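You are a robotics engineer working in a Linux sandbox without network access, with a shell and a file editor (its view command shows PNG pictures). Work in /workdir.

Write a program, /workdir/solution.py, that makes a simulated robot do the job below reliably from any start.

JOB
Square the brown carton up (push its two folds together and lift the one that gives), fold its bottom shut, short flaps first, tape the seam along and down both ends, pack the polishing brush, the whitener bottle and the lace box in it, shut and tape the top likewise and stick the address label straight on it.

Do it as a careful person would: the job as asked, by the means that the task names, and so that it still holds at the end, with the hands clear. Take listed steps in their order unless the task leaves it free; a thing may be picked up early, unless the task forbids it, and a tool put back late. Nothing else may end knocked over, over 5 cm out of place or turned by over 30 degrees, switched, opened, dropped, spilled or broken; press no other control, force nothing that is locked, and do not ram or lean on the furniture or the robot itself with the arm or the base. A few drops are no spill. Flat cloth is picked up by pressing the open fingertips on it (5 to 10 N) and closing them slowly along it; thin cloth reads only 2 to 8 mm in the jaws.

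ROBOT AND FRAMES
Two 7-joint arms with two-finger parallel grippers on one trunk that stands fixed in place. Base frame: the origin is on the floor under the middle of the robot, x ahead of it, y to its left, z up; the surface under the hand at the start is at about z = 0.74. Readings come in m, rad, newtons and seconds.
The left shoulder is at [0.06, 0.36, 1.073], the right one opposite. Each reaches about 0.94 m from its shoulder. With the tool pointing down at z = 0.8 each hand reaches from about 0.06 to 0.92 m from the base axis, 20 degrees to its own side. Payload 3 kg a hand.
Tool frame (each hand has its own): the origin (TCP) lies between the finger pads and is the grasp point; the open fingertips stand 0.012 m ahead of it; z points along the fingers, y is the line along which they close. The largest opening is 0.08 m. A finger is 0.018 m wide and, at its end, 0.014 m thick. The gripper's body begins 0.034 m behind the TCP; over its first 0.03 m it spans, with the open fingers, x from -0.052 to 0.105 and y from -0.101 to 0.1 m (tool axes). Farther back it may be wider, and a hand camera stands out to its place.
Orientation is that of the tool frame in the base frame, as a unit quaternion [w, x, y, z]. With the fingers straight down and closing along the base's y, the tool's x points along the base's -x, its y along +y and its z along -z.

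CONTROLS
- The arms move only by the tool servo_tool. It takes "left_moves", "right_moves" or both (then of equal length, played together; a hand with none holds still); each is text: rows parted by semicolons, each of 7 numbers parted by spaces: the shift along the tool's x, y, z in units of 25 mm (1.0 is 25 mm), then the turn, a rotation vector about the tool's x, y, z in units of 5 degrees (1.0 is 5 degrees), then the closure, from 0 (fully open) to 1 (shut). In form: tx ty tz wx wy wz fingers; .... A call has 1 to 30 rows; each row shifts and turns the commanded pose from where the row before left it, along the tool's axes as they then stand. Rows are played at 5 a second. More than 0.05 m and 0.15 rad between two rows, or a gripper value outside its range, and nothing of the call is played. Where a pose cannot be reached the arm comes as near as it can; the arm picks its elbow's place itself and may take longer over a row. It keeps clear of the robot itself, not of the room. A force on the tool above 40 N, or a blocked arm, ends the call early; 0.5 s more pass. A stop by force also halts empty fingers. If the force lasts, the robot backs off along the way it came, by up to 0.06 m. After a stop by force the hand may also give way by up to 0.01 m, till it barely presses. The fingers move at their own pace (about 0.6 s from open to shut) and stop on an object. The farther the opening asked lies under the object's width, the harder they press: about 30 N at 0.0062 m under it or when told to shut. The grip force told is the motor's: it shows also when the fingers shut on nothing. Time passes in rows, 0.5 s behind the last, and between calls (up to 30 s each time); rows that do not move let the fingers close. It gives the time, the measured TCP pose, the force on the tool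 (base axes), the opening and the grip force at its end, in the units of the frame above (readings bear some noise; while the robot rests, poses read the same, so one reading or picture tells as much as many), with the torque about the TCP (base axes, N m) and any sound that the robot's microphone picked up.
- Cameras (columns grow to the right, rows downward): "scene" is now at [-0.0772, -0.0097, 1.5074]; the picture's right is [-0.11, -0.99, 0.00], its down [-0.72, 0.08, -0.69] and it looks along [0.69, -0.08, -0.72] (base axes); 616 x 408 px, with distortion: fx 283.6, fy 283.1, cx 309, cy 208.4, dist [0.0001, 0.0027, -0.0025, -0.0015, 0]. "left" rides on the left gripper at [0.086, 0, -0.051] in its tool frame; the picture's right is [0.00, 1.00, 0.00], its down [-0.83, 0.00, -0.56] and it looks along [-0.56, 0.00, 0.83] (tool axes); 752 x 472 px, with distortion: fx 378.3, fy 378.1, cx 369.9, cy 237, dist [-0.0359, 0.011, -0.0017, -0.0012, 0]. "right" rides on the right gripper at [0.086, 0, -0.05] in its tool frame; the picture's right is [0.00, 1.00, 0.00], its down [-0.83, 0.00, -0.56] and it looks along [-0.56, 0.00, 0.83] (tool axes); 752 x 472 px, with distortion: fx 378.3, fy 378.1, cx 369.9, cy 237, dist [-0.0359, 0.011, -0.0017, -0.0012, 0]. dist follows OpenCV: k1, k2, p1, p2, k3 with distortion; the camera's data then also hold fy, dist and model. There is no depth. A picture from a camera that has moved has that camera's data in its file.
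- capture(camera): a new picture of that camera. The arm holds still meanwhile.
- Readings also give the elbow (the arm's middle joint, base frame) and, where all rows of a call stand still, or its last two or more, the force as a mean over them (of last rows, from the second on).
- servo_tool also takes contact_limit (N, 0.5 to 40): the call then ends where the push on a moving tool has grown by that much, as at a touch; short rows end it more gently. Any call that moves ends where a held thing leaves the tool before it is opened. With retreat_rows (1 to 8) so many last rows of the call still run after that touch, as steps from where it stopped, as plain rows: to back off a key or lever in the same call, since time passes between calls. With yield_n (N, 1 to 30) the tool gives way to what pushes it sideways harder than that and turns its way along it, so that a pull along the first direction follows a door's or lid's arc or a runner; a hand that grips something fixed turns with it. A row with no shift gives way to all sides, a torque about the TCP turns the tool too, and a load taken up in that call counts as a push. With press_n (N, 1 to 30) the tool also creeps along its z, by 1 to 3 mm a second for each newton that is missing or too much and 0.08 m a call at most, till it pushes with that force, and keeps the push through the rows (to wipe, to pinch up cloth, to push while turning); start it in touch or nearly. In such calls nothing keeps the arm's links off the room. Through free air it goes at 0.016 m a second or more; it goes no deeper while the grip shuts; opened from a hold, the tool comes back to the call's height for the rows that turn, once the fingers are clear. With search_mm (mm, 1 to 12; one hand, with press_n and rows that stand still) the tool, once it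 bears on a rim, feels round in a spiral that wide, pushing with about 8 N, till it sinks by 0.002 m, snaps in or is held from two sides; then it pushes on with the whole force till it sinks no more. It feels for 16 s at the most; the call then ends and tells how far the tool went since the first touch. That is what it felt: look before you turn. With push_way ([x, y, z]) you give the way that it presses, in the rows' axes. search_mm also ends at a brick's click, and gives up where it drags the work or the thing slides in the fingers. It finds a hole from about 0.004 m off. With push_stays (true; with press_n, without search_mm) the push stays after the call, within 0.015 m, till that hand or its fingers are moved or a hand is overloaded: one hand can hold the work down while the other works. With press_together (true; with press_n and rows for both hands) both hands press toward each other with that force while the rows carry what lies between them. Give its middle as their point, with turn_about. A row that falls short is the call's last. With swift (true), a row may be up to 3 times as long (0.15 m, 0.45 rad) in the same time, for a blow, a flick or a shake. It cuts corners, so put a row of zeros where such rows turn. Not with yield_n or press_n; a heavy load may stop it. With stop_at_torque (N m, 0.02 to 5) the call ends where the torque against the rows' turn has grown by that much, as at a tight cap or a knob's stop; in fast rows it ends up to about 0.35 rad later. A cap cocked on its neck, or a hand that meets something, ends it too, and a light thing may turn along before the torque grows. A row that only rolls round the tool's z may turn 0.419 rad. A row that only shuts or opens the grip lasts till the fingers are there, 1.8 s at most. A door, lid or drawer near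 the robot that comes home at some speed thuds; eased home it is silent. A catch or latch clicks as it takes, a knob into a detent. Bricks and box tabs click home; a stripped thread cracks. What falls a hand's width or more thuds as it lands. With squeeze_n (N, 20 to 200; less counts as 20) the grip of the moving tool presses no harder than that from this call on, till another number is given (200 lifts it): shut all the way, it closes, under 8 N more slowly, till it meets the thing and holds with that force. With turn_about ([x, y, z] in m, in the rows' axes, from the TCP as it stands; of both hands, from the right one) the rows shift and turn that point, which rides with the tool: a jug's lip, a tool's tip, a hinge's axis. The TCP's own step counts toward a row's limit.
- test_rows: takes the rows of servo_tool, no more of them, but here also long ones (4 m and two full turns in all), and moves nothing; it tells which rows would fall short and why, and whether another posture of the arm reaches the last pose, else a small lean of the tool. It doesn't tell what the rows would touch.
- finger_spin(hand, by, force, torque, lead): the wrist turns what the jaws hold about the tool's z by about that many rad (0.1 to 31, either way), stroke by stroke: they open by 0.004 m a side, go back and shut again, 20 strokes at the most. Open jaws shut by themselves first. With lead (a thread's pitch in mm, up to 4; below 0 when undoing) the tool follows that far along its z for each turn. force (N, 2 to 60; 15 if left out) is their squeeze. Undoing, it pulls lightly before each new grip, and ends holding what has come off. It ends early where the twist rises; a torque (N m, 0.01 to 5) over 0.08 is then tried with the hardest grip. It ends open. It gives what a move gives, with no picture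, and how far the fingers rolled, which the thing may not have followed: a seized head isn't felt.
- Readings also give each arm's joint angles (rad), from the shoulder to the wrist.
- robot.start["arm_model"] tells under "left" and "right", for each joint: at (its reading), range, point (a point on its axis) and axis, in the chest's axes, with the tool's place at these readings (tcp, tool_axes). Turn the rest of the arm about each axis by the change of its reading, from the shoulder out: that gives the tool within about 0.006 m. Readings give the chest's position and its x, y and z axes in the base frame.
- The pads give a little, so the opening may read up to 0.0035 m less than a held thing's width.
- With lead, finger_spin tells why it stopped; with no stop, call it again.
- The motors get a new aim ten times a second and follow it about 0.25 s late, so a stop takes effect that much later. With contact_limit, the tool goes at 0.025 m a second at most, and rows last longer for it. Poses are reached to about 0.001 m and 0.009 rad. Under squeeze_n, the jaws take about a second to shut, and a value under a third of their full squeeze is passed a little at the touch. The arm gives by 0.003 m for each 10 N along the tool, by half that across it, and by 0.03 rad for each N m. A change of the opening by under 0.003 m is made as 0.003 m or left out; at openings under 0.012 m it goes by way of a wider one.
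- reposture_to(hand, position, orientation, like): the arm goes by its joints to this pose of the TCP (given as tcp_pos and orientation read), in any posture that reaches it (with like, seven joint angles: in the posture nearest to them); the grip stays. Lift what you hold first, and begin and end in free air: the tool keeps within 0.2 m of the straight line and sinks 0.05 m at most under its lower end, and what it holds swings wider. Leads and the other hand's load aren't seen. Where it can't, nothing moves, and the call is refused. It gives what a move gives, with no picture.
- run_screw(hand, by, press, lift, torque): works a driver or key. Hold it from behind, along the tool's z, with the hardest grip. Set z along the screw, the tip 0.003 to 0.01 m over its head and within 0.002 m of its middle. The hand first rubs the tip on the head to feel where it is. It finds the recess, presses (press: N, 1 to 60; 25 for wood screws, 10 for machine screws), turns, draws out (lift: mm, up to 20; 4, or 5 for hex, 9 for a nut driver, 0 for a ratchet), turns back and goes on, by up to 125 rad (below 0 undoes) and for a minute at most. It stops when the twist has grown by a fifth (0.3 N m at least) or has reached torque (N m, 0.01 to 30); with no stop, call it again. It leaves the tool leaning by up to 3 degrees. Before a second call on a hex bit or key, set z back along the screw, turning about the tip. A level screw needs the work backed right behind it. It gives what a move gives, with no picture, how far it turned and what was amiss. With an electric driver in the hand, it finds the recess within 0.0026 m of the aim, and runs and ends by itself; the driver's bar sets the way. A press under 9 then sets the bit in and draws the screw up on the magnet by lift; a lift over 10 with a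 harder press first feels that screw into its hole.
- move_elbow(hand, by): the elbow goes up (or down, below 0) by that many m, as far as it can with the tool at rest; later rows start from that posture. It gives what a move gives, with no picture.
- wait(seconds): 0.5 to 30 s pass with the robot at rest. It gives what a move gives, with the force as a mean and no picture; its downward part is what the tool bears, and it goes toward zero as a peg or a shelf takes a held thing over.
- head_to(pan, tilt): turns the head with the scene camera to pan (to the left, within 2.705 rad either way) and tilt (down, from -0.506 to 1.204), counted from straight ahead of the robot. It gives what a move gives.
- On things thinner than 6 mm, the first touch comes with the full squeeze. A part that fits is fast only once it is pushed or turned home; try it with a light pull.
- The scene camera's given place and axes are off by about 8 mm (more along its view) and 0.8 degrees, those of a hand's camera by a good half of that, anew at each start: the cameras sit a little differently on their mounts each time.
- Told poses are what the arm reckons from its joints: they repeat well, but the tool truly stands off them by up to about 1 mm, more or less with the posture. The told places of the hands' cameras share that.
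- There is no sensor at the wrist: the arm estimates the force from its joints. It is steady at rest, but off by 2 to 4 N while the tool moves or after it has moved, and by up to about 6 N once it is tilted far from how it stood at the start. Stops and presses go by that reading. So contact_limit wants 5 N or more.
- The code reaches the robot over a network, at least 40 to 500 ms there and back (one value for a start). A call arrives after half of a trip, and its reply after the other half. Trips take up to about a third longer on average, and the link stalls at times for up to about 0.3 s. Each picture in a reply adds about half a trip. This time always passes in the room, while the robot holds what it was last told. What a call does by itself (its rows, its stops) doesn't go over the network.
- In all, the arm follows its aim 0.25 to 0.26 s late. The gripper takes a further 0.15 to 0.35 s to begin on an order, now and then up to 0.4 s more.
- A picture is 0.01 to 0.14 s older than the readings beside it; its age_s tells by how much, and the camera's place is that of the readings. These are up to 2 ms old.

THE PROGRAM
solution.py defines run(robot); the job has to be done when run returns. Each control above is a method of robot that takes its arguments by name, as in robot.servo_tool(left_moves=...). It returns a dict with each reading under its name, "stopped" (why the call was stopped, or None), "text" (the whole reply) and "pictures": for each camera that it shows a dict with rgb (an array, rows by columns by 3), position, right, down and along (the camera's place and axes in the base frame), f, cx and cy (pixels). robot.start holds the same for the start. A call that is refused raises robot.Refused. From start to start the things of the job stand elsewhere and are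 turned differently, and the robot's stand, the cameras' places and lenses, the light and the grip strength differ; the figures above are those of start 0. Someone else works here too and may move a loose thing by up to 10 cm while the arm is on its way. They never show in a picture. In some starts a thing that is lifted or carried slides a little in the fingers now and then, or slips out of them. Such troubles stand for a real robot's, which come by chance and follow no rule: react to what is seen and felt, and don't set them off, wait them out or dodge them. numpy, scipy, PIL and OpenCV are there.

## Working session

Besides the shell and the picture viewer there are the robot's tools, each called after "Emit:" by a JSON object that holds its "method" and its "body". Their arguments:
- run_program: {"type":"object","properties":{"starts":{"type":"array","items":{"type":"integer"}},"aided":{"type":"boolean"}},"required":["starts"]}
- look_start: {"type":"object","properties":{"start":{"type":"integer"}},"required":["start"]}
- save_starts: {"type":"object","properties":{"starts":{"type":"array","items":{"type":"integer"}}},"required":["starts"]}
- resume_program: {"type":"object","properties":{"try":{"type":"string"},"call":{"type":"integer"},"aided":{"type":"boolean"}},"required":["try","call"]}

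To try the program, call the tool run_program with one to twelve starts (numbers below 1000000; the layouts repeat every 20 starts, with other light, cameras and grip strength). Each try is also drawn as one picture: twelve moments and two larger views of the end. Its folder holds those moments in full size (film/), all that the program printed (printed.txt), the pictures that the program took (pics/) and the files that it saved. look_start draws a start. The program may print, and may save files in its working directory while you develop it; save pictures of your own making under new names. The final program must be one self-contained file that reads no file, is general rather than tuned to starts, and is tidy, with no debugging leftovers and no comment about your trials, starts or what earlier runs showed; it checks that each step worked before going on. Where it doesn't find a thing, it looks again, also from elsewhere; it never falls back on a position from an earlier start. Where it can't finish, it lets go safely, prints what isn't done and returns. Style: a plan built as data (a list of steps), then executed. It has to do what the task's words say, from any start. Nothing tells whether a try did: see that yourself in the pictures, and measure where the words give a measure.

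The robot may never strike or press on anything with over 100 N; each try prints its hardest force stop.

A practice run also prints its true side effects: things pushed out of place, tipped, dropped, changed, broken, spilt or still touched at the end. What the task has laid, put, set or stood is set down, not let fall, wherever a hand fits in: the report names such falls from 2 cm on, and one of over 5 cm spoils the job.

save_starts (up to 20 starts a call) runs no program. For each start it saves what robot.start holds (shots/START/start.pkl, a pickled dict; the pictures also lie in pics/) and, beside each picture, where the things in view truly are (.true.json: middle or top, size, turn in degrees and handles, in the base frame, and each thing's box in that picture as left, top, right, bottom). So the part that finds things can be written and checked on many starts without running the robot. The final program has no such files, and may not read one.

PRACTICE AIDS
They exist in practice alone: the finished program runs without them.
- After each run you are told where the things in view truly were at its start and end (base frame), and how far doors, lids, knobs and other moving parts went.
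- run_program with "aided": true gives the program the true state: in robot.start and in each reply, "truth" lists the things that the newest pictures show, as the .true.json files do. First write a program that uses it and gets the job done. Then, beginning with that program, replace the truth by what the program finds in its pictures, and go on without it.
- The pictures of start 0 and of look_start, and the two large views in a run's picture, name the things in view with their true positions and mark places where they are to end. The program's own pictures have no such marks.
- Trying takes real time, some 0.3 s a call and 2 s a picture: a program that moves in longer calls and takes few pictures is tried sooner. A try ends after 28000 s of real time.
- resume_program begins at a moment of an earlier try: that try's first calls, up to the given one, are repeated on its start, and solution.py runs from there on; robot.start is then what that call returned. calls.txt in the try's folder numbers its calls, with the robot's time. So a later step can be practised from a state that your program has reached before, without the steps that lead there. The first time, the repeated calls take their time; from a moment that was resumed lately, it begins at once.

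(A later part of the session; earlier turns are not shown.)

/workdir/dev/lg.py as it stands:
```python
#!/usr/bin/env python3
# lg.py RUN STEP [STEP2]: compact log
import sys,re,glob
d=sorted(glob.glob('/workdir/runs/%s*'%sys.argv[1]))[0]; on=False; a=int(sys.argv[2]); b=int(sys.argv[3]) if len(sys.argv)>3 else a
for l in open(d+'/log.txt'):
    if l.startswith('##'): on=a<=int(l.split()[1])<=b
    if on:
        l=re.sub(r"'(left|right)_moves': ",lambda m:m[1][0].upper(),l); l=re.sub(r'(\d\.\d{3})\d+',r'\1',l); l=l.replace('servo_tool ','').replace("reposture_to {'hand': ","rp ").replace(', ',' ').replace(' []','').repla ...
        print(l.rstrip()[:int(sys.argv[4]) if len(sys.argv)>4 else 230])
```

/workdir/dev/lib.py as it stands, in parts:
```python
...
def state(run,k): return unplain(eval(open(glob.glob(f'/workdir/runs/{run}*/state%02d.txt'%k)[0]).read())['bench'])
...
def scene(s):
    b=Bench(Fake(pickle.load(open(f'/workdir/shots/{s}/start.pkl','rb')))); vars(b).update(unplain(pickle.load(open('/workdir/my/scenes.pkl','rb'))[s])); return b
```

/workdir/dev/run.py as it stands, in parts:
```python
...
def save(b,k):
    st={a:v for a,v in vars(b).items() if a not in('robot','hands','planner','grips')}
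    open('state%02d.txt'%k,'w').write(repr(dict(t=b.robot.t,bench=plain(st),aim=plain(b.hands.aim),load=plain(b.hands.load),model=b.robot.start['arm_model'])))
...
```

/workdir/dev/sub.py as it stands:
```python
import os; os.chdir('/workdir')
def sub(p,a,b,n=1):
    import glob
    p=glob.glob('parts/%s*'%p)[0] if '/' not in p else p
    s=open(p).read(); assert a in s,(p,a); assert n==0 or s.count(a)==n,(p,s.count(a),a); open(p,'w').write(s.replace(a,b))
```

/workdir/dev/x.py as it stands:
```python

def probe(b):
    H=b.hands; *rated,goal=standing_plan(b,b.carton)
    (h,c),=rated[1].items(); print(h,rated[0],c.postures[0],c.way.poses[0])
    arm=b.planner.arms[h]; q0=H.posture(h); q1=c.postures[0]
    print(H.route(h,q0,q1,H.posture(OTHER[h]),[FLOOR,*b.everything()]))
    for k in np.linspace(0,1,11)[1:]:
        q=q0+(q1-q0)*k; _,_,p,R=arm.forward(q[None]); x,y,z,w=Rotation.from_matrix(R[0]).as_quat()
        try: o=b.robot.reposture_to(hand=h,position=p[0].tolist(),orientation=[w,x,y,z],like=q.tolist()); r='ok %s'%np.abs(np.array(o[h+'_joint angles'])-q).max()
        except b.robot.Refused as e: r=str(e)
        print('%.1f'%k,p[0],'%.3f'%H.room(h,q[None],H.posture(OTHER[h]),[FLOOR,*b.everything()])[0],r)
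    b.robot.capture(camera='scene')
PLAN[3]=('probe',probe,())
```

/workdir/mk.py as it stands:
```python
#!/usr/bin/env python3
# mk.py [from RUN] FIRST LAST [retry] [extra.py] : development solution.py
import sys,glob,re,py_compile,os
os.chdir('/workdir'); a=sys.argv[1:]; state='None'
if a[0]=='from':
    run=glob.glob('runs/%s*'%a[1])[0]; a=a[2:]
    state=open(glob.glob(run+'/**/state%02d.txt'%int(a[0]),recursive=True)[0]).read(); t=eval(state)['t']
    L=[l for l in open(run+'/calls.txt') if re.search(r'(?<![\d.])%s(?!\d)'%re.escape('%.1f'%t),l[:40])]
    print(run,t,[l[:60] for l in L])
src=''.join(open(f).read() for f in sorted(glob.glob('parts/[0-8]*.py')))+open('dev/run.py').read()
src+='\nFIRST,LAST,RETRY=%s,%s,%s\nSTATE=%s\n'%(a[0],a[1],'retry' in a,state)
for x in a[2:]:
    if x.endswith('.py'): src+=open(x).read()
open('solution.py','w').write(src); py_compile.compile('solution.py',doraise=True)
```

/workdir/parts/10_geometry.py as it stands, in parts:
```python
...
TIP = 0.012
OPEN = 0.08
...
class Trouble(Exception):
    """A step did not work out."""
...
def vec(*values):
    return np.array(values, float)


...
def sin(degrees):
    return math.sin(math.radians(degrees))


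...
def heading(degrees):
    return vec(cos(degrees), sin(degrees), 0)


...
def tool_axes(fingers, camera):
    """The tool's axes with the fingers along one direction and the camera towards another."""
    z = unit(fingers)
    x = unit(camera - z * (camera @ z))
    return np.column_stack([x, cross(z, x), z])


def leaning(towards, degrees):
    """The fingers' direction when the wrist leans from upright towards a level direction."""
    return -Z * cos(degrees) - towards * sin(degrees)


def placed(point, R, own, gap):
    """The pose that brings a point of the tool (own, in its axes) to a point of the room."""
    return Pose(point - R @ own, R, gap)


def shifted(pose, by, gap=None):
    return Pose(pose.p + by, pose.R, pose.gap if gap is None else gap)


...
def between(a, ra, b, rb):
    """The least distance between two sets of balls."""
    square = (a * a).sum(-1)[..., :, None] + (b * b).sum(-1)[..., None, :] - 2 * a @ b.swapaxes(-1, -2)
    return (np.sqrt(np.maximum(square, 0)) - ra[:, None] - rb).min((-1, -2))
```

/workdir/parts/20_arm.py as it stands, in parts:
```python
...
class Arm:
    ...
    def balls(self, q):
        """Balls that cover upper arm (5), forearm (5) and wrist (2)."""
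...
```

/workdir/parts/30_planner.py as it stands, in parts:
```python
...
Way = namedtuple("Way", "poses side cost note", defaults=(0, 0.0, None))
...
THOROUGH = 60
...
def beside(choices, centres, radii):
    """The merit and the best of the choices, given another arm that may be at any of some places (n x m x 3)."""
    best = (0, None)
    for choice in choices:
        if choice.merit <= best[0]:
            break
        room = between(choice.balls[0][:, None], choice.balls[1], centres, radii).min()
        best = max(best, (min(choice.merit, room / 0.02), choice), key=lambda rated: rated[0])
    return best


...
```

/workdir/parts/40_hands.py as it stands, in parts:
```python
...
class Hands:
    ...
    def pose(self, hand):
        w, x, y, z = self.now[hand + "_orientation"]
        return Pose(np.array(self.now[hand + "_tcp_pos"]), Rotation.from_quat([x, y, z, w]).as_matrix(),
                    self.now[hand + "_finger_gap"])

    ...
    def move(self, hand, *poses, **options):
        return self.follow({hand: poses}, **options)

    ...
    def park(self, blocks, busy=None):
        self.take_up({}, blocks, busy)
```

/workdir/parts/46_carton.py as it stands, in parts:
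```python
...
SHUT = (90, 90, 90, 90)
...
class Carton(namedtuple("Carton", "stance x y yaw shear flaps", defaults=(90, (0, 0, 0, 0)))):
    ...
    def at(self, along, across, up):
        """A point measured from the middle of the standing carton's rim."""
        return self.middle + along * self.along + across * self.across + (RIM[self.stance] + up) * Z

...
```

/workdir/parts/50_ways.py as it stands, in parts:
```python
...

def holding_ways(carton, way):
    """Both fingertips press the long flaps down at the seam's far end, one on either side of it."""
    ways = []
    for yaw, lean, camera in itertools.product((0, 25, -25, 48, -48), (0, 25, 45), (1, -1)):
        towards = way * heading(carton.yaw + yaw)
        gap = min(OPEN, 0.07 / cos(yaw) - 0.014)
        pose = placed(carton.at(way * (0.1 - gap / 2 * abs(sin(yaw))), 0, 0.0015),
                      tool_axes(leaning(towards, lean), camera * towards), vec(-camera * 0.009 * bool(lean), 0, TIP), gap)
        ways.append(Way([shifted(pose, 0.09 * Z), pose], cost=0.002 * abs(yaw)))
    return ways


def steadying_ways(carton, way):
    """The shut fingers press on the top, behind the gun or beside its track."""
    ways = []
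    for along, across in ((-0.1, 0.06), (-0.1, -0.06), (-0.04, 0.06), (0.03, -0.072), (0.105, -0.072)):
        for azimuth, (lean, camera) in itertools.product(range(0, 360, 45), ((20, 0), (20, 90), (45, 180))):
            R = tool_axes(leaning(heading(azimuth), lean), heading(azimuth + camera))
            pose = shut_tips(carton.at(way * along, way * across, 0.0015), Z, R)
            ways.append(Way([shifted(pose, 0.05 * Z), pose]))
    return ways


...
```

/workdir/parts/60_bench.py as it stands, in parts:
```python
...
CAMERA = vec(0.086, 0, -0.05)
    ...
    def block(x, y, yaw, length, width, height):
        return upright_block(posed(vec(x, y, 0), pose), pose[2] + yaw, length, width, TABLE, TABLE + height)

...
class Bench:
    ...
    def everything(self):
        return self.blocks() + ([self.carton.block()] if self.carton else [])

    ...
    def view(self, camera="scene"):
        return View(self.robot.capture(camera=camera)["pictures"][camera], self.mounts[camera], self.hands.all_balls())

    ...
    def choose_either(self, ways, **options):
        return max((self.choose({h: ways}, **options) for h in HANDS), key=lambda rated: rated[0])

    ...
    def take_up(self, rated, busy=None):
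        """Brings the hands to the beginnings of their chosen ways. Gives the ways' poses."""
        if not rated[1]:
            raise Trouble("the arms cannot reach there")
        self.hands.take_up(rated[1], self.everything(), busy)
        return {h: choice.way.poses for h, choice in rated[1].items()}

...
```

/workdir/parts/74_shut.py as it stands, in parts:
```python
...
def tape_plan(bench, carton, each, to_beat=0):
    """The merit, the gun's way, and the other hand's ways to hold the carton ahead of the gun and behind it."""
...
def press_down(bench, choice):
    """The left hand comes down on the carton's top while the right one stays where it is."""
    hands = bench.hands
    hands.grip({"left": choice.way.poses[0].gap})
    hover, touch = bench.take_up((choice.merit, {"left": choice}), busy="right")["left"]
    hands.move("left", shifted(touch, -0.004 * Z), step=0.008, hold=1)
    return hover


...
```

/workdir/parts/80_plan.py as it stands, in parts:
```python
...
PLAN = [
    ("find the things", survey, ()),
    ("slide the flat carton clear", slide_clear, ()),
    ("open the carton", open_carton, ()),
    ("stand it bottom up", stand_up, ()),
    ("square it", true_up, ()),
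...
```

View /workdir/runs/036_start5/film.png

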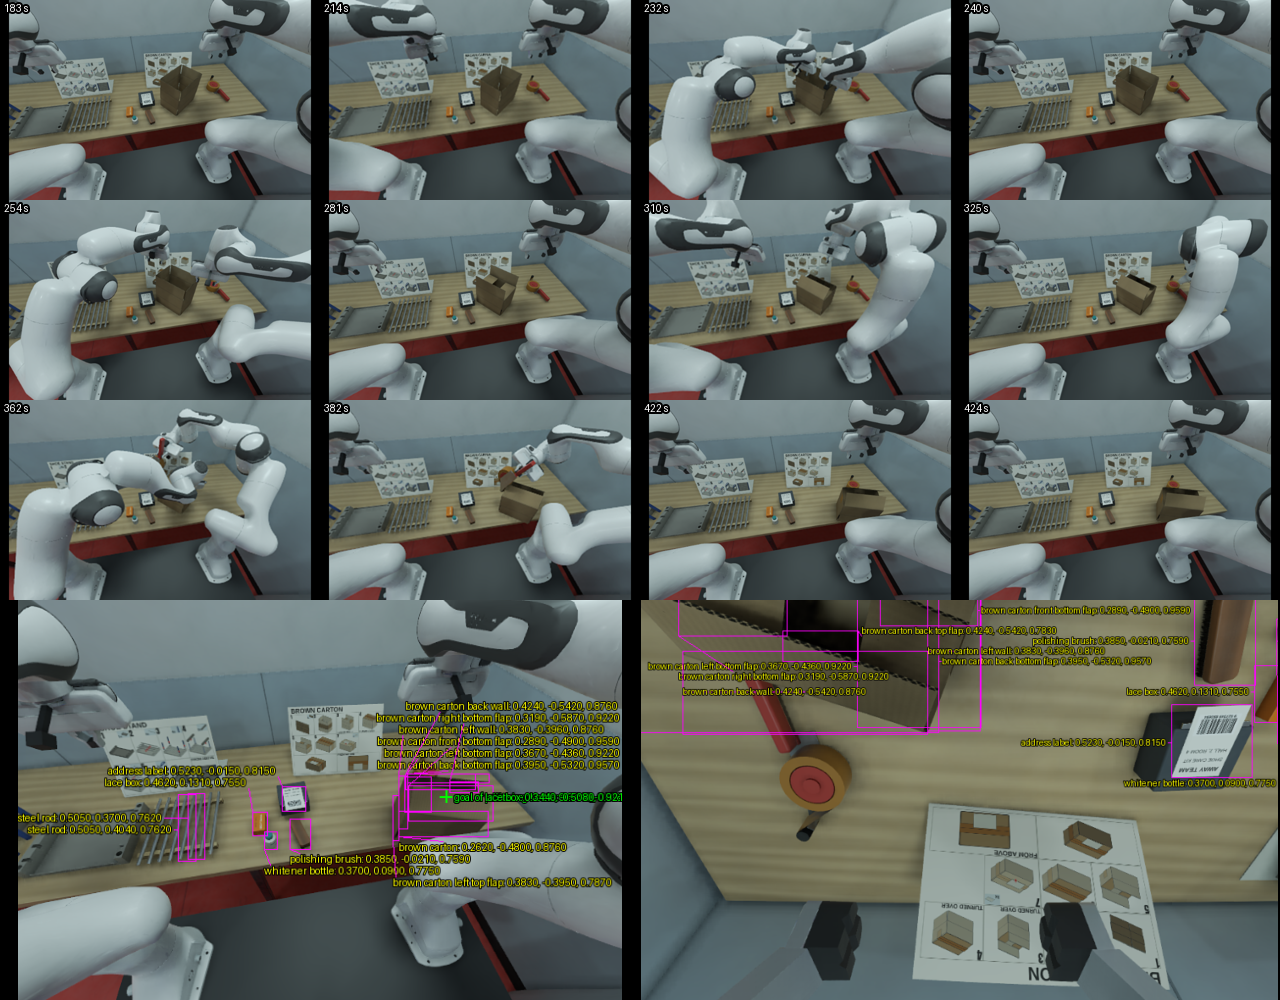

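```bash
cd /workdir; ls runs/036_start5/film runs/036_start5/pics | head -60; sed -n '/^12[0-9] /p' runs/036_start5/calls.txt | cut -c1-200
```

```text
runs/036_start5/film:
00_183s.png
01_214s.png
02_232s.png
03_240s.png
04_254s.png
05_281s.png
06_310s.png
07_325s.png
08_362s.png
09_382s.png
10_422s.png
11_424s.png

runs/036_start5/pics:
099_scene.json
099_scene.png
105_scene.json
105_scene.png
115_scene.json
115_scene.png
122_scene.json
122_scene.png
133_scene.json
133_scene.png
139_scene.json
139_scene.png
149_scene.json
149_scene.png
153_scene.json
153_scene.png
161_scene.json
161_scene.png
195_scene.json
195_scene.png
196_scene.json
196_scene.png
120 321.2 s reposture_to
121 323.1 s reposture_to
122 325.1 s servo_tool
123 325.3 s capture
124 328.9 s servo_tool
125 331.2 s servo_tool
126 333.6 s servo_tool
127 335.7 s reposture_to
128 337.9 s reposture_to
129 340.2 s reposture_to
```

```bash
cd /workdir; sed -n '/^13[0-9] /p' runs/036_start5/calls.txt | cut -c1-200; cat > solution.py <<'E'
def run(robot):
    for c in ("scene","left","right"):
        r=robot.capture(camera=c)
    print(r["left_orientation"],r["left_torque"],r["left_joint angles"])
    print([(t["name"],round(t["now"])) for c in ("scene","right") for t in robot.capture(camera=c)["truth"] if "flap" in t["name"]])
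E
cat dev/zoom.py
```

```text
130 342.4 s reposture_to
131 342.6 s capture
132 346.3 s servo_tool
133 349.0 s reposture_to
134 351.6 s reposture_to
135 355.0 s servo_tool
136 357.0 s servo_tool
137 359.3 s servo_tool
138 362.0 s servo_tool
139 365.1 s servo_tool
import sys,glob
from PIL import Image
# zoom.py n[:l,t,r,b] ... pictures counted from the end of the newest run
fs=sorted(glob.glob(sorted(glob.glob('/workdir/runs/*'))[-1]+'/pics/*.png'))
ims=[]
for a in sys.argv[1:]:
    n,_,box=a.partition(':'); im=Image.open(fs[-int(n)]).convert('RGB')
    if 'scene' not in fs[-int(n)]: im=im.rotate(180)
    if box: im=im.crop(tuple(map(int,box.split(','))))
    s=min(720/im.width,480/im.height); ims.append(im.resize((int(im.width*s),int(im.height*s)),Image.LANCZOS))
W=Image.new('RGB',(720*min(2,len(ims)),480*((len(ims)+1)//2)))
for k,im in enumerate(ims): W.paste(im,(720*(k%2),480*(k//2)))
W.save('/workdir/my/m.png')
```

Emit:
{"method": "resume_program", "body": {"try": "036_start5", "call": 135, "aided": true}}

```text
start 5: the program crashed; ended at 356 s after 3 calls; force stops 0; side effects: wj carton back bottom is still touched; wj carton front bottom is still touched; wj gun is still touched; picture: runs/037_start5/film.png
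truly, at the start (base frame, m): brown carton middle [0.514, -0.248, 0.742], turned -89.0 degrees; polishing brush middle [0.385, -0.021, 0.759], turned -164.0 degrees; brown carton inside top [0.469, -0.249, 0.828], turned -89.0 degrees; whitener bottle middle [0.37, 0.09, 0.775], turned -24.0 degrees; lace box middle [0.462, 0.131, 0.755], turned 178.0 degrees; address label middle [0.523, -0.015, 0.815], turned -87.0 degrees; label feeder middle [0.549, -0.013, 0.777], turned -87.0 degrees; brown carton back bottom flap middle [0.423, -0.42, 0.752], turned to 0.0 degrees (shut 90.0, open 0.0); brown carton front bottom flap middle [0.42, -0.25, 0.742], turned to 0.0 degrees (shut 90.0, open 0.0); brown carton left bottom flap middle [0.423, -0.215, 0.749], turned to 0.0 degrees (shut 90.0, open 0.0); brown carton back wall middle [0.517, -0.418, 0.752], turned to 178.0 degrees (shut 90.0, open 0.0); brown carton left wall middle [0.513, -0.213, 0.749], turned to 2.0 degrees (shut 90.0, open 0.0); brown carton back top flap middle [0.61, -0.416, 0.752], turned to 0.0 degrees (shut 90.0, open 0.0); brown carton front top flap middle [0.608, -0.247, 0.742], turned to 0.0 degrees (shut 90.0, open 0.0); brown carton left top flap middle [0.603, -0.212, 0.749], turned to 0.0 degrees (shut 90.0, open 0.0); steel rod middle [0.505, 0.302, 0.762], turned 0.0 degrees
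truly, at the end (base frame, m): brown carton middle [0.468, -0.187, 0.876], turned -136.0 degrees; polishing brush middle [0.385, -0.021, 0.759], turned -164.0 degrees; whitener bottle middle [0.37, 0.09, 0.775], turned -24.0 degrees; lace box middle [0.462, 0.131, 0.755], turned 178.0 degrees; address label middle [0.523, -0.015, 0.815], turned -87.0 degrees; brown carton right bottom flap middle [0.47, -0.308, 0.921], turned to 92.5 degrees (shut 90.0, open 0.0); red tape gun middle [0.675, -0.099, 1.115], turned 44.0 degrees; brown carton front bottom flap middle [0.496, -0.216, 0.943], turned to 68.2 degrees (shut 90.0, open 0.0); brown carton right wall middle [0.438, -0.336, 0.876], turned to 87.8 degrees (shut 90.0, open 0.0); brown carton back bottom flap middle [0.554, -0.286, 0.932], turned to 82.6 degrees (shut 90.0, open 0.0); brown carton back wall middle [0.583, -0.317, 0.876], turned to 92.2 degrees (shut 90.0, open 0.0); brown carton right top flap middle [0.438, -0.336, 0.786], turned to 0.5 degrees (shut 90.0, open 0.0); brown carton front top flap middle [0.468, -0.186, 0.783], turned to -1.0 degrees (shut 90.0, open 0.0); label feeder middle [0.549, -0.013, 0.777], turned -87.0 degrees; leaflet middle [0.798, -0.245, 0.873], turned -96.0 degrees
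truly, parts that move: brown carton back bottom flap turns from 90 (shut) to 0 (open) degrees: 0 at the start, -0.9 to 84.8 on the way, 82.6 at the end; brown carton front bottom flap turns from 90 (shut) to 0 (open) degrees: 0 at the start, 0 to 76.9 on the way, 68.2 at the end; brown carton left bottom flap turns from 90 (shut) to 0 (open) degrees: 0 at the start, 0 to 153.5 on the way, 92.1 at the end; brown carton back wall turns from 90 (shut) to 0 (open) degrees: 178 at the start, 89.5 to 178 on the way, 92.2 at the end; brown carton left wall turns from 90 (shut) to 0 (open) degrees: 2 at the start, 2 to 90.5 on the way, 89.5 at the end; brown carton back top flap turns from 90 (shut) to 0 (open) degrees: 0 at the start, 0 to 6.4 on the way, 6.4 at the end; brown carton front top flap turns from 90 (shut) to 0 (open) degrees: 0 at the start, -1.5 to 1.4 on the way, -1 at the end; brown carton left top flap turns from 90 (shut) to 0 (open) degrees: 0 at the start, -1.3 to 0 on the way, -1.3 at the end
Traceback (most recent call last):
  File "solution.py", line 4, in run
    print(r["left_orientation"],r["left_torque"],r["left_joint angles"])
          ~^^^^^^^^^^^^^^^^^^^^
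KeyError: 'left_orientation'
```

```bash
cd /workdir; ls runs/037*/pics; python3 dev/zoom.py 5:280,120,520,280 4 3
```

```text
171_scene.json
171_scene.png
172_left.json
172_left.png
173_right.json
173_right.pngTraceback (most recent call last):
  File "/workdir/dev/zoom.py", line 7, in <module>
    n,_,box=a.partition(':'); im=Image.open(fs[-int(n)]).convert('RGB')
                                            ~~^^^^^^^^^
IndexError: list index out of range
```

View /workdir/my/m.png

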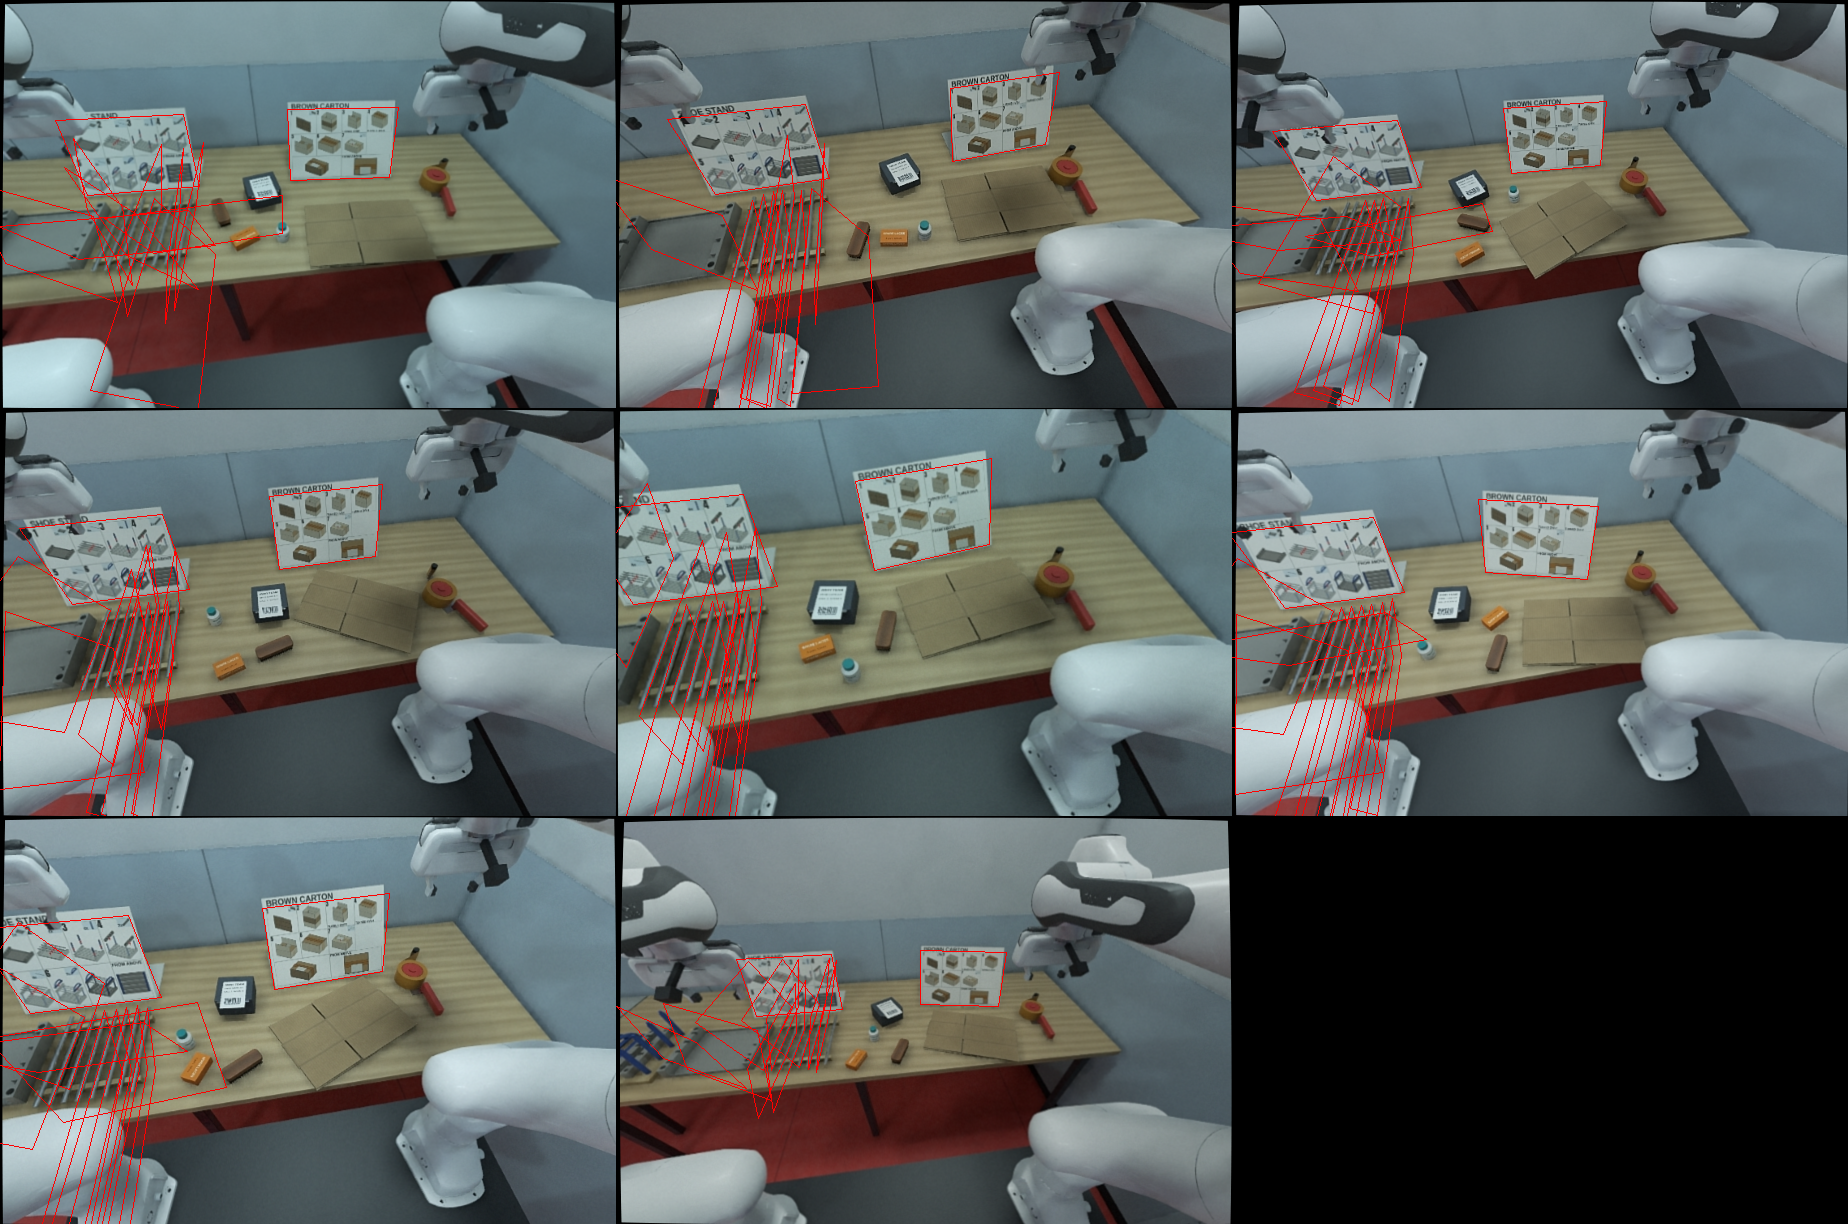

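```bash
cd /workdir; python3 dev/zoom.py 3:280,120,520,280 2 1
```

```text
(no output)
```

View /workdir/my/m.png

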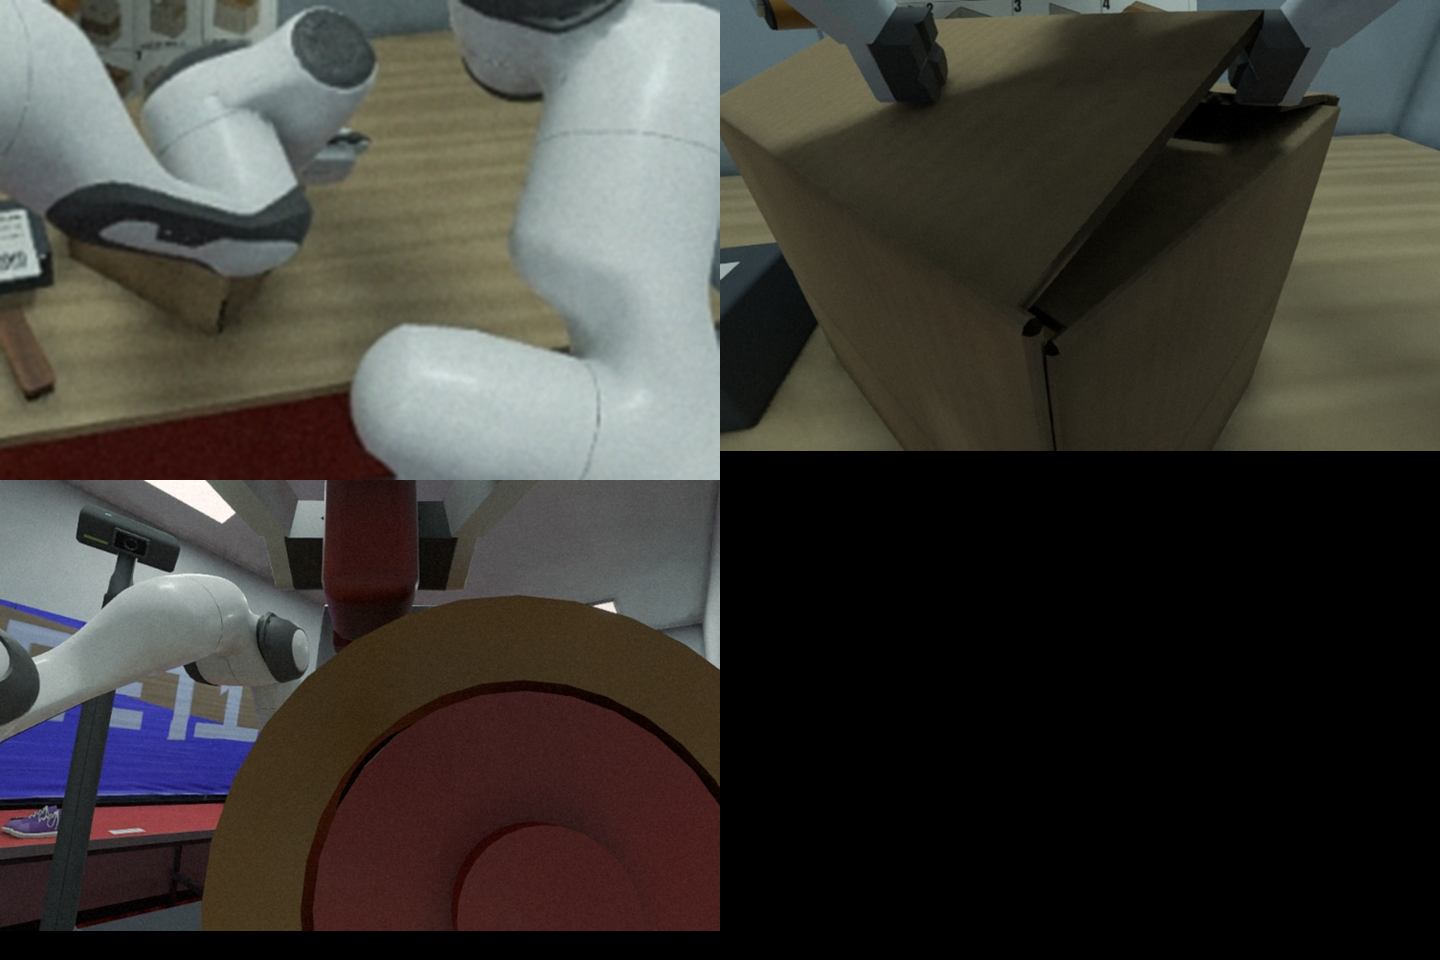

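```bash
cd /workdir; cat > /tmp/e.py <<'E'
exec(open('/workdir/dev/sub.py').read())
s=open('parts/50_ways.py').read()
a=s.index('def holding_ways'); b=s.index('def steadying_ways')
s=s[:a]+'''def holding_ways(carton, way):
    """At the seam's far end each fingertip takes a long flap down, closing in as the flap does."""
    ways = []
    for yaw, lean, camera in itertools.product((0, 12, -12, 24, -24), (0, 25, 45), (1, -1)):
        towards = way * heading(carton.yaw + yaw)
        R = tool_axes(leaning(towards, lean), camera * towards)
        ways.append(Way([placed(carton.at(way * (0.1 - 0.04 * abs(sin(yaw))), 0, up), R,
                                vec(-camera * 0.009 * bool(lean), 0, TIP), gap)
                         for up, gap in ((0.09, OPEN), (0.052, OPEN), (0.025, 0.063), (0.0015, 0.058))], cost=0.005 * abs(yaw)))
    return ways


'''+s[b:]
s=s.replace("ways.append(Way([shifted(pose, 0.05 * Z), pose]))","ways.append(Way([shifted(pose, up * Z) for up in (0.05, 0.015, 0)]))")
open('parts/50_ways.py','w').write(s)
sub('74','''    hover, touch = bench.take_up((choice.merit, {"left": choice}), busy="right")["left"]
    hands.move("left", shifted(touch, -0.004 * Z), step=0.008, hold=1)
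    return hover
''','''    hover, near, *down = bench.take_up((choice.merit, {"left": choice}), busy="right")["left"]
    hands.move("left", near, step=0.02)
    hands.move("left", *down, shifted(down[-1], -0.005 * Z), step=0.005, hold=1)
    if not -0.004 < hands.pose("left").p[2] - down[-1].p[2] < 0.006:
        raise Trouble("the left hand does not rest on shut flaps")
    return hover
''')
sub('30','''        room = between(choice.balls[0][:, None], choice.balls[1], centres, radii).min()''','''        room = between(choice.balls[0][:, None], choice.balls[1], centres, radii).min()''')
E
python3 /tmp/e.py; cat > dev/f10.py <<'E'
exec(open('/workdir/dev/lib.py').read())
b=scene(5); vars(b).update(state('036',8)); b.grips={}
t=time.time(); m,ch=tape_plan(b,b.carton,THOROUGH); print(m,[ (c.merit,c.way.cost) for c in ch],time.time()-t)
E
python3 dev/f10.py; ./mk.py from 036 8 9
```

```text
0.7604765388449704 [(np.float64(0.7604765388449704), 0.1), (np.float64(1.0966878586643758), 0.06), (np.float64(1.3868175140996502), 0.0)] 0.3497130870819092
runs/036_start5 317.4 ['118 317.4 s reposture_to\n']
```

Emit:
{"method": "resume_program", "body": {"try": "036_start5", "call": 119, "aided": true}}

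```text
start 5: the program ran to its end; ended at 422 s after 46 calls; force stops 0; side effects: none; picture: runs/038_start5/film.png
truly, at the start (base frame, m): brown carton middle [0.514, -0.248, 0.742], turned -89.0 degrees; polishing brush middle [0.385, -0.021, 0.759], turned -164.0 degrees; brown carton inside top [0.469, -0.249, 0.828], turned -89.0 degrees; whitener bottle middle [0.37, 0.09, 0.775], turned -24.0 degrees; lace box middle [0.462, 0.131, 0.755], turned 178.0 degrees; address label middle [0.523, -0.015, 0.815], turned -87.0 degrees; label feeder middle [0.549, -0.013, 0.777], turned -87.0 degrees; brown carton back bottom flap middle [0.423, -0.42, 0.752], turned to 0.0 degrees (shut 90.0, open 0.0); brown carton front bottom flap middle [0.42, -0.25, 0.742], turned to 0.0 degrees (shut 90.0, open 0.0); brown carton left bottom flap middle [0.423, -0.215, 0.749], turned to 0.0 degrees (shut 90.0, open 0.0); brown carton back wall middle [0.517, -0.418, 0.752], turned to 178.0 degrees (shut 90.0, open 0.0); brown carton left wall middle [0.513, -0.213, 0.749], turned to 2.0 degrees (shut 90.0, open 0.0); brown carton back top flap middle [0.61, -0.416, 0.752], turned to 0.0 degrees (shut 90.0, open 0.0); brown carton front top flap middle [0.608, -0.247, 0.742], turned to 0.0 degrees (shut 90.0, open 0.0); brown carton left top flap middle [0.603, -0.212, 0.749], turned to 0.0 degrees (shut 90.0, open 0.0); steel rod middle [0.505, 0.302, 0.762], turned 0.0 degrees
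truly, at the end (base frame, m): brown carton middle [0.456, -0.18, 0.876], turned -139.0 degrees; polishing brush middle [0.385, -0.021, 0.759], turned -164.0 degrees; brown carton inside top [0.512, -0.245, 0.921], turned -139.0 degrees; whitener bottle middle [0.37, 0.09, 0.775], turned -24.0 degrees; lace box middle [0.462, 0.131, 0.755], turned 178.0 degrees; address label middle [0.523, -0.015, 0.815], turned -87.0 degrees; brown carton right bottom flap middle [0.453, -0.297, 0.921], turned to 92.5 degrees (shut 90.0, open 0.0); brown carton back bottom flap middle [0.541, -0.278, 0.927], turned to 90.4 degrees (shut 90.0, open 0.0); brown carton right wall middle [0.42, -0.325, 0.876], turned to 90.0 degrees (shut 90.0, open 0.0); brown carton front bottom flap middle [0.484, -0.212, 0.927], turned to 90.4 degrees (shut 90.0, open 0.0); brown carton back wall middle [0.569, -0.311, 0.876], turned to 90.0 degrees (shut 90.0, open 0.0); brown carton left bottom flap middle [0.572, -0.194, 0.922], turned to 92.3 degrees (shut 90.0, open 0.0); brown carton right top flap middle [0.421, -0.325, 0.787], turned to 0.5 degrees (shut 90.0, open 0.0); brown carton left wall middle [0.605, -0.165, 0.876], turned to 90.0 degrees (shut 90.0, open 0.0); steel rod middle [0.505, 0.404, 0.762], turned 0.0 degrees; steel rod middle [0.505, 0.37, 0.762], turned 0.0 degrees
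truly, parts that move: brown carton back bottom flap turns from 90 (shut) to 0 (open) degrees: 0 at the start, -0.9 to 90.4 on the way, 90.4 at the end; brown carton front bottom flap turns from 90 (shut) to 0 (open) degrees: 0 at the start, 0 to 90.4 on the way, 90.4 at the end; brown carton left bottom flap turns from 90 (shut) to 0 (open) degrees: 0 at the start, 0 to 153.5 on the way, 92.3 at the end; brown carton back wall turns from 90 (shut) to 0 (open) degrees: 178 at the start, 89.5 to 178 on the way, 90 at the end; brown carton left wall turns from 90 (shut) to 0 (open) degrees: 2 at the start, 2 to 90.5 on the way, 90 at the end; brown carton back top flap turns from 90 (shut) to 0 (open) degrees: 0 at the start, 0 to 3 on the way, 1.1 at the end; brown carton front top flap turns from 90 (shut) to 0 (open) degrees: 0 at the start, -1.5 to 1.4 on the way, 0.9 at the end; brown carton left top flap turns from 90 (shut) to 0 (open) degrees: 0 at the start, -1.3 to 0 on the way, -1.3 at the end
8 tape the bottom t=422 real 115 cpu 5 bottom up 0.5075 -0.2435 yaw -138.6 sh 92.2 fl [49. 86. 48. 89.] | [0.456, -0.18, 0.876] -139.0/90 RBF=92 BBF=90 FBF=90 LBF=92 LW=90
```

```bash
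cd /workdir; dev/lg.py 038 8 8 260 | sed -n '11,40p'
```

```text
34.1 rp 'right'} l p[.420 .399 1.2] F[.7 .5 -.1] g.0/34 r p[.694 -.287 1.359] F[-2.3 -1.7 -2.5] g22.1/45
342.0 rp 'right'} l p[.421 .399 1.199] F[.1 1.0 .6] g.0/34 r p[.661 -.111 1.156] F[-1.8 -3.6 -3.4] g22.1/45
342.0 capture 'scene'} [.458 -.176 .876] -139.0/90 LBF=92 FBF=44 BBF=49 LW=90 RBF=92
345.9 {L4} l p[.42 .399 1.199] F[.2 .4 .0] g79.6/0 r p[.661 -.111 1.157] F[-1.6 -3.7 -3.2] g22.1/45
348.0 rp 'left'} l p[.572 .063 1.176] F[.4 2.3 .8] g79.6/0 r p[.661 -.112 1.157] F[-1.9 -3.1 -2.7] g22.1/45
35.2 rp 'left'} l p[.442 -.300 1.029] F[1.2 -.1 .2] g79.6/0 r p[.661 -.112 1.157] F[-1.7 -2.2 -3.4] g22.1/45
351.3 {L2} l p[.443 -.3 .991] F[.4 .0 .8] g79.6/0 r p[.661 -.112 1.157] F[-1.7 -2.4 -2.7] g22.1/45
354.6 {L13} l p[.443 -.300 .941] F[.2 -.5 1.6] g58.0/0 r p[.661 -.112 1.157] F[-.8 -2.5 -3.6] g22.1/45
356.6 {R6} l p[.443 -.300 .941] F[-.2 .3 1.3] g58.0/0 r p[.645 -.125 1.055] F[-1.9 -2.4 -3.6] g22.1/45
358.9 {R8} l p[.441 -.301 .940] F[-2.0 -1.8 9.5] g58.2/0 r p[.624 -.143 1.056] F[4.7 1.5 -3.7] g22.1/44
361.6 {R10} l p[.441 -.302 .941] F[-2.7 -2.5 9.8] g58.5/0 r p[.624 -.143 1.113] F[3.5 -.3 -6.1] g22.1/45 ['heard: rip rip']
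364.8 {R12} l p[.441 -.301 .939] F[-1.5 -1.5 7.6] g58.2/0 r p[.563 -.195 1.128] F[-1.0 -1.1 13.5] g25.0/45 ['heard: rip rip']
366.5 {L5} l p[.442 -.299 1.029] F[-.7 -1.0 -.7] g8.1/0 r p[.563 -.196 1.127] F[-.2 -2.7 13.0] g22.1/45
368.5 rp 'left'} l p[.351 -.202 1.061] F[1.1 -.4 .1] g8.1/0 r p[.563 -.196 1.127] F[-1.6 -3.4 13.9] g22.1/46
37.4 rp 'left'} l p[.503 .113 1.152] F[-.6 -.9 .2] g8.1/0 r p[.563 -.196 1.127] F[-1.2 -4.5 14.6] g22.1/45
373.0 rp 'left'} l p[.421 .399 1.200] F[-.3 .5 .7] g8.1/0 r p[.563 -.196 1.127] F[-1.7 -4.5 16.5] g22.1/45
379.1 {R27} l p[.421 .399 1.200] F[.9 .2 -.8] g8.1/0 r p[.411 -.328 1.108] F[-.1 -2.4 9.4] g21.8/45 ['heard: rip rip rip']
382.0 {L4} l p[.419 .399 1.200] F[1.2 -.8 -1.0] g.0/34 r p[.411 -.328 1.109] F[-.4 -2.9 9.7] g21.8/45
383.9 rp 'left'} l p[.558 .126 1.134] F[.8 .8 -.5] g.0/34 r p[.410 -.328 1.109] F[-1.0 -3.1 11.1] g21.8/45
386.0 rp 'left'} l p[.549 -.121 .993] F[-.1 1.1 .8] g.0/35 r p[.411 -.328 1.109] F[-1.8 -2.3 9.4] g21.8/45
387.1 {L2} l p[.549 -.121 .958] F[-.1 .9 .2] g.0/35 r p[.411 -.328 1.109] F[-2.2 -2.6 1.1] g21.8/45
388.9 {L5} l p[.549 -.121 .942] F[-2.2 1.5 9.2] g.0/35 r p[.411 -.328 1.109] F[-1.7 -3.1 9.7] g21.8/45
392.4 {R14} l p[.549 -.121 .942] F[-1.7 1.1 8.9] g.0/35 r p[.334 -.393 1.081] F[-2.9 -5.1 14.3] g22.6/45 ['heard: rip rip']
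395.4 {R11} l p[.549 -.121 .942] F[-1.0 .1 8.8] g.0/35 r p[.335 -.392 1.021] F[-2.9 -3.2 14.3] g31.7/45 ['heard: rip']
397.9 {R9} l p[.549 -.121 .942] F[-1.7 1.2 8.4] g.0/35 r p[.304 -.419 1.159] F[-.3 -3.3 -4.4] g22.1/45 ['heard: snap']
399.2 {L3} l p[.549 -.121 .993] F[.1 .2 .3] g.0/34 r p[.305 -.419 1.159] F[-.2 -3.4 -3.7] g22.1/45
401.2 rp 'left'} l p[.558 .128 1.133] F[-.3 -.3 -.1] g.0/35 r p[.305 -.418 1.159] F[-1.6 -2.0 -3.8] g22.1/45
403.2 rp 'left'} l p[.419 .399 1.200] F[.6 -1.4 .7] g.0/35 r p[.305 -.418 1.159] F[-1.3 -4.3 -3.3] g22.1/45
406.8 rp 'right'} l p[.419 .399 1.200] F[-.4 -.6 -.1] g.0/35 r p[.510 -.478 1.103] F[-1.5 -.4 -4.2] g22.1/45
41.5 rp 'right'} l p[.42 .399 1.2] F[-.1 -.4 .3] g.0/35 r p[.534 -.674 .879] F[-1.0 2.6 -4.7] g22.1/45
```

```bash
cd /workdir; cat > dev/look.py <<'E'
def look_round(b):
    c=b.carton._replace(flaps=SHUT); b.carton=c
    for way in (1,-1):
        ways=[]
        for az in (0,20,-20,40,-40):
            for el in (50,35):
                d=way*heading(c.yaw+az); tgt=c.at(way*0.1,0,-0.02)
                for s in (1,-1):
                    R=tool_axes(leaning(d,el-34*s),s*d)
                    ways.append(Way([placed(tgt-0.28*leaning(d,el),R,CAMERA,OPEN)]*2,cost=0.003*abs(az)))
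        r=b.choose_either(ways,bulk=[c.block()])
        h=list(b.take_up(r))[0]; b.view(h)
    b.hands.park(b.everything())
PLAN.insert(LOOK,("look",look_round,()))
E
(echo "LOOK=9"; cat dev/look.py) > /tmp/x.py; ./mk.py from 038 9 10 /tmp/x.py
```

```text
runs/038_start5 422.0 ['164 422.0 s reposture_to\n']
```

Emit:
{"method": "resume_program", "body": {"try": "038_start5", "call": 165, "aided": true}}

```text
start 5: the program ran to its end; ended at 438 s after 7 calls; force stops 0; side effects: none; picture: runs/039_start5/film.png
truly, at the start (base frame, m): brown carton middle [0.514, -0.248, 0.742], turned -89.0 degrees; polishing brush middle [0.385, -0.021, 0.759], turned -164.0 degrees; brown carton inside top [0.469, -0.249, 0.828], turned -89.0 degrees; whitener bottle middle [0.37, 0.09, 0.775], turned -24.0 degrees; lace box middle [0.462, 0.131, 0.755], turned 178.0 degrees; address label middle [0.523, -0.015, 0.815], turned -87.0 degrees; label feeder middle [0.549, -0.013, 0.777], turned -87.0 degrees; brown carton back bottom flap middle [0.423, -0.42, 0.752], turned to 0.0 degrees (shut 90.0, open 0.0); brown carton front bottom flap middle [0.42, -0.25, 0.742], turned to 0.0 degrees (shut 90.0, open 0.0); brown carton left bottom flap middle [0.423, -0.215, 0.749], turned to 0.0 degrees (shut 90.0, open 0.0); brown carton back wall middle [0.517, -0.418, 0.752], turned to 178.0 degrees (shut 90.0, open 0.0); brown carton left wall middle [0.513, -0.213, 0.749], turned to 2.0 degrees (shut 90.0, open 0.0); brown carton back top flap middle [0.61, -0.416, 0.752], turned to 0.0 degrees (shut 90.0, open 0.0); brown carton front top flap middle [0.608, -0.247, 0.742], turned to 0.0 degrees (shut 90.0, open 0.0); brown carton left top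 flap middle [0.603, -0.212, 0.749], turned to 0.0 degrees (shut 90.0, open 0.0); steel rod middle [0.505, 0.302, 0.762], turned 0.0 degrees
truly, at the end (base frame, m): brown carton middle [0.456, -0.18, 0.876], turned -139.0 degrees; polishing brush middle [0.385, -0.021, 0.759], turned -164.0 degrees; brown carton inside top [0.512, -0.245, 0.921], turned -139.0 degrees; whitener bottle middle [0.37, 0.09, 0.775], turned -24.0 degrees; lace box middle [0.462, 0.131, 0.755], turned 178.0 degrees; address label middle [0.523, -0.015, 0.815], turned -87.0 degrees; brown carton right bottom flap middle [0.453, -0.297, 0.921], turned to 92.5 degrees (shut 90.0, open 0.0); brown carton back bottom flap middle [0.541, -0.278, 0.927], turned to 90.4 degrees (shut 90.0, open 0.0); brown carton right wall middle [0.42, -0.325, 0.876], turned to 90.0 degrees (shut 90.0, open 0.0); brown carton front bottom flap middle [0.484, -0.212, 0.927], turned to 90.4 degrees (shut 90.0, open 0.0); brown carton back wall middle [0.569, -0.311, 0.876], turned to 90.0 degrees (shut 90.0, open 0.0); brown carton left bottom flap middle [0.572, -0.194, 0.922], turned to 92.3 degrees (shut 90.0, open 0.0); brown carton right top flap middle [0.421, -0.325, 0.787], turned to 0.5 degrees (shut 90.0, open 0.0); brown carton left wall middle [0.605, -0.165, 0.876], turned to 90.0 degrees (shut 90.0, open 0.0); steel rod middle [0.505, 0.404, 0.762], turned 0.0 degrees; steel rod middle [0.505, 0.37, 0.762], turned 0.0 degrees
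truly, parts that move: brown carton back bottom flap turns from 90 (shut) to 0 (open) degrees: 0 at the start, 0 to 90.4 on the way, 90.4 at the end; brown carton front bottom flap turns from 90 (shut) to 0 (open) degrees: 0 at the start, 0 to 90.4 on the way, 90.4 at the end; brown carton left bottom flap turns from 90 (shut) to 0 (open) degrees: 0 at the start, 0 to 92.3 on the way, 92.3 at the end; brown carton back wall turns from 90 (shut) to 0 (open) degrees: 178 at the start, 90 to 178 on the way, 90 at the end; brown carton left wall turns from 90 (shut) to 0 (open) degrees: 2 at the start, 2 to 90 on the way, 90 at the end; brown carton back top flap turns from 90 (shut) to 0 (open) degrees: 0 at the start, 0 to 1.1 on the way, 1.1 at the end; brown carton front top flap turns from 90 (shut) to 0 (open) degrees: 0 at the start, -0.1 to 1.4 on the way, 0.9 at the end; brown carton left top flap turns from 90 (shut) to 0 (open) degrees: 0 at the start, -1.3 to 0 on the way, -1.3 at the end
9 look t=438 real 11 cpu 0 bottom up 0.5075 -0.2435 yaw -138.6 sh 92.2 fl [90 90 90 90] | [0.456, -0.18, 0.876] -139.0/90 RBF=92 BBF=90 FBF=90 LBF=92 LW=90
```

```bash
cd /workdir; python3 - <<'E'
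import glob
from PIL import Image
fs=sorted(glob.glob('runs/039*/pics/*.png')); print(fs)
f=sorted(glob.glob('runs/038*/pics/*scene.png'))[-1]
W=Image.new('RGB',(1500,480))
W.paste(Image.open(f).crop((300,130,440,260)).resize((517,480),Image.LANCZOS),(0,0))
for k,x in enumerate(fs[-2:]): W.paste(Image.open(x).rotate(180).crop((130,0,620,472)),(520+490*k,0))
W.save('my/m.png')
E
```

```text
['runs/039_start5/pics/205_scene.png', 'runs/039_start5/pics/207_right.png', 'runs/039_start5/pics/210_right.png']
```

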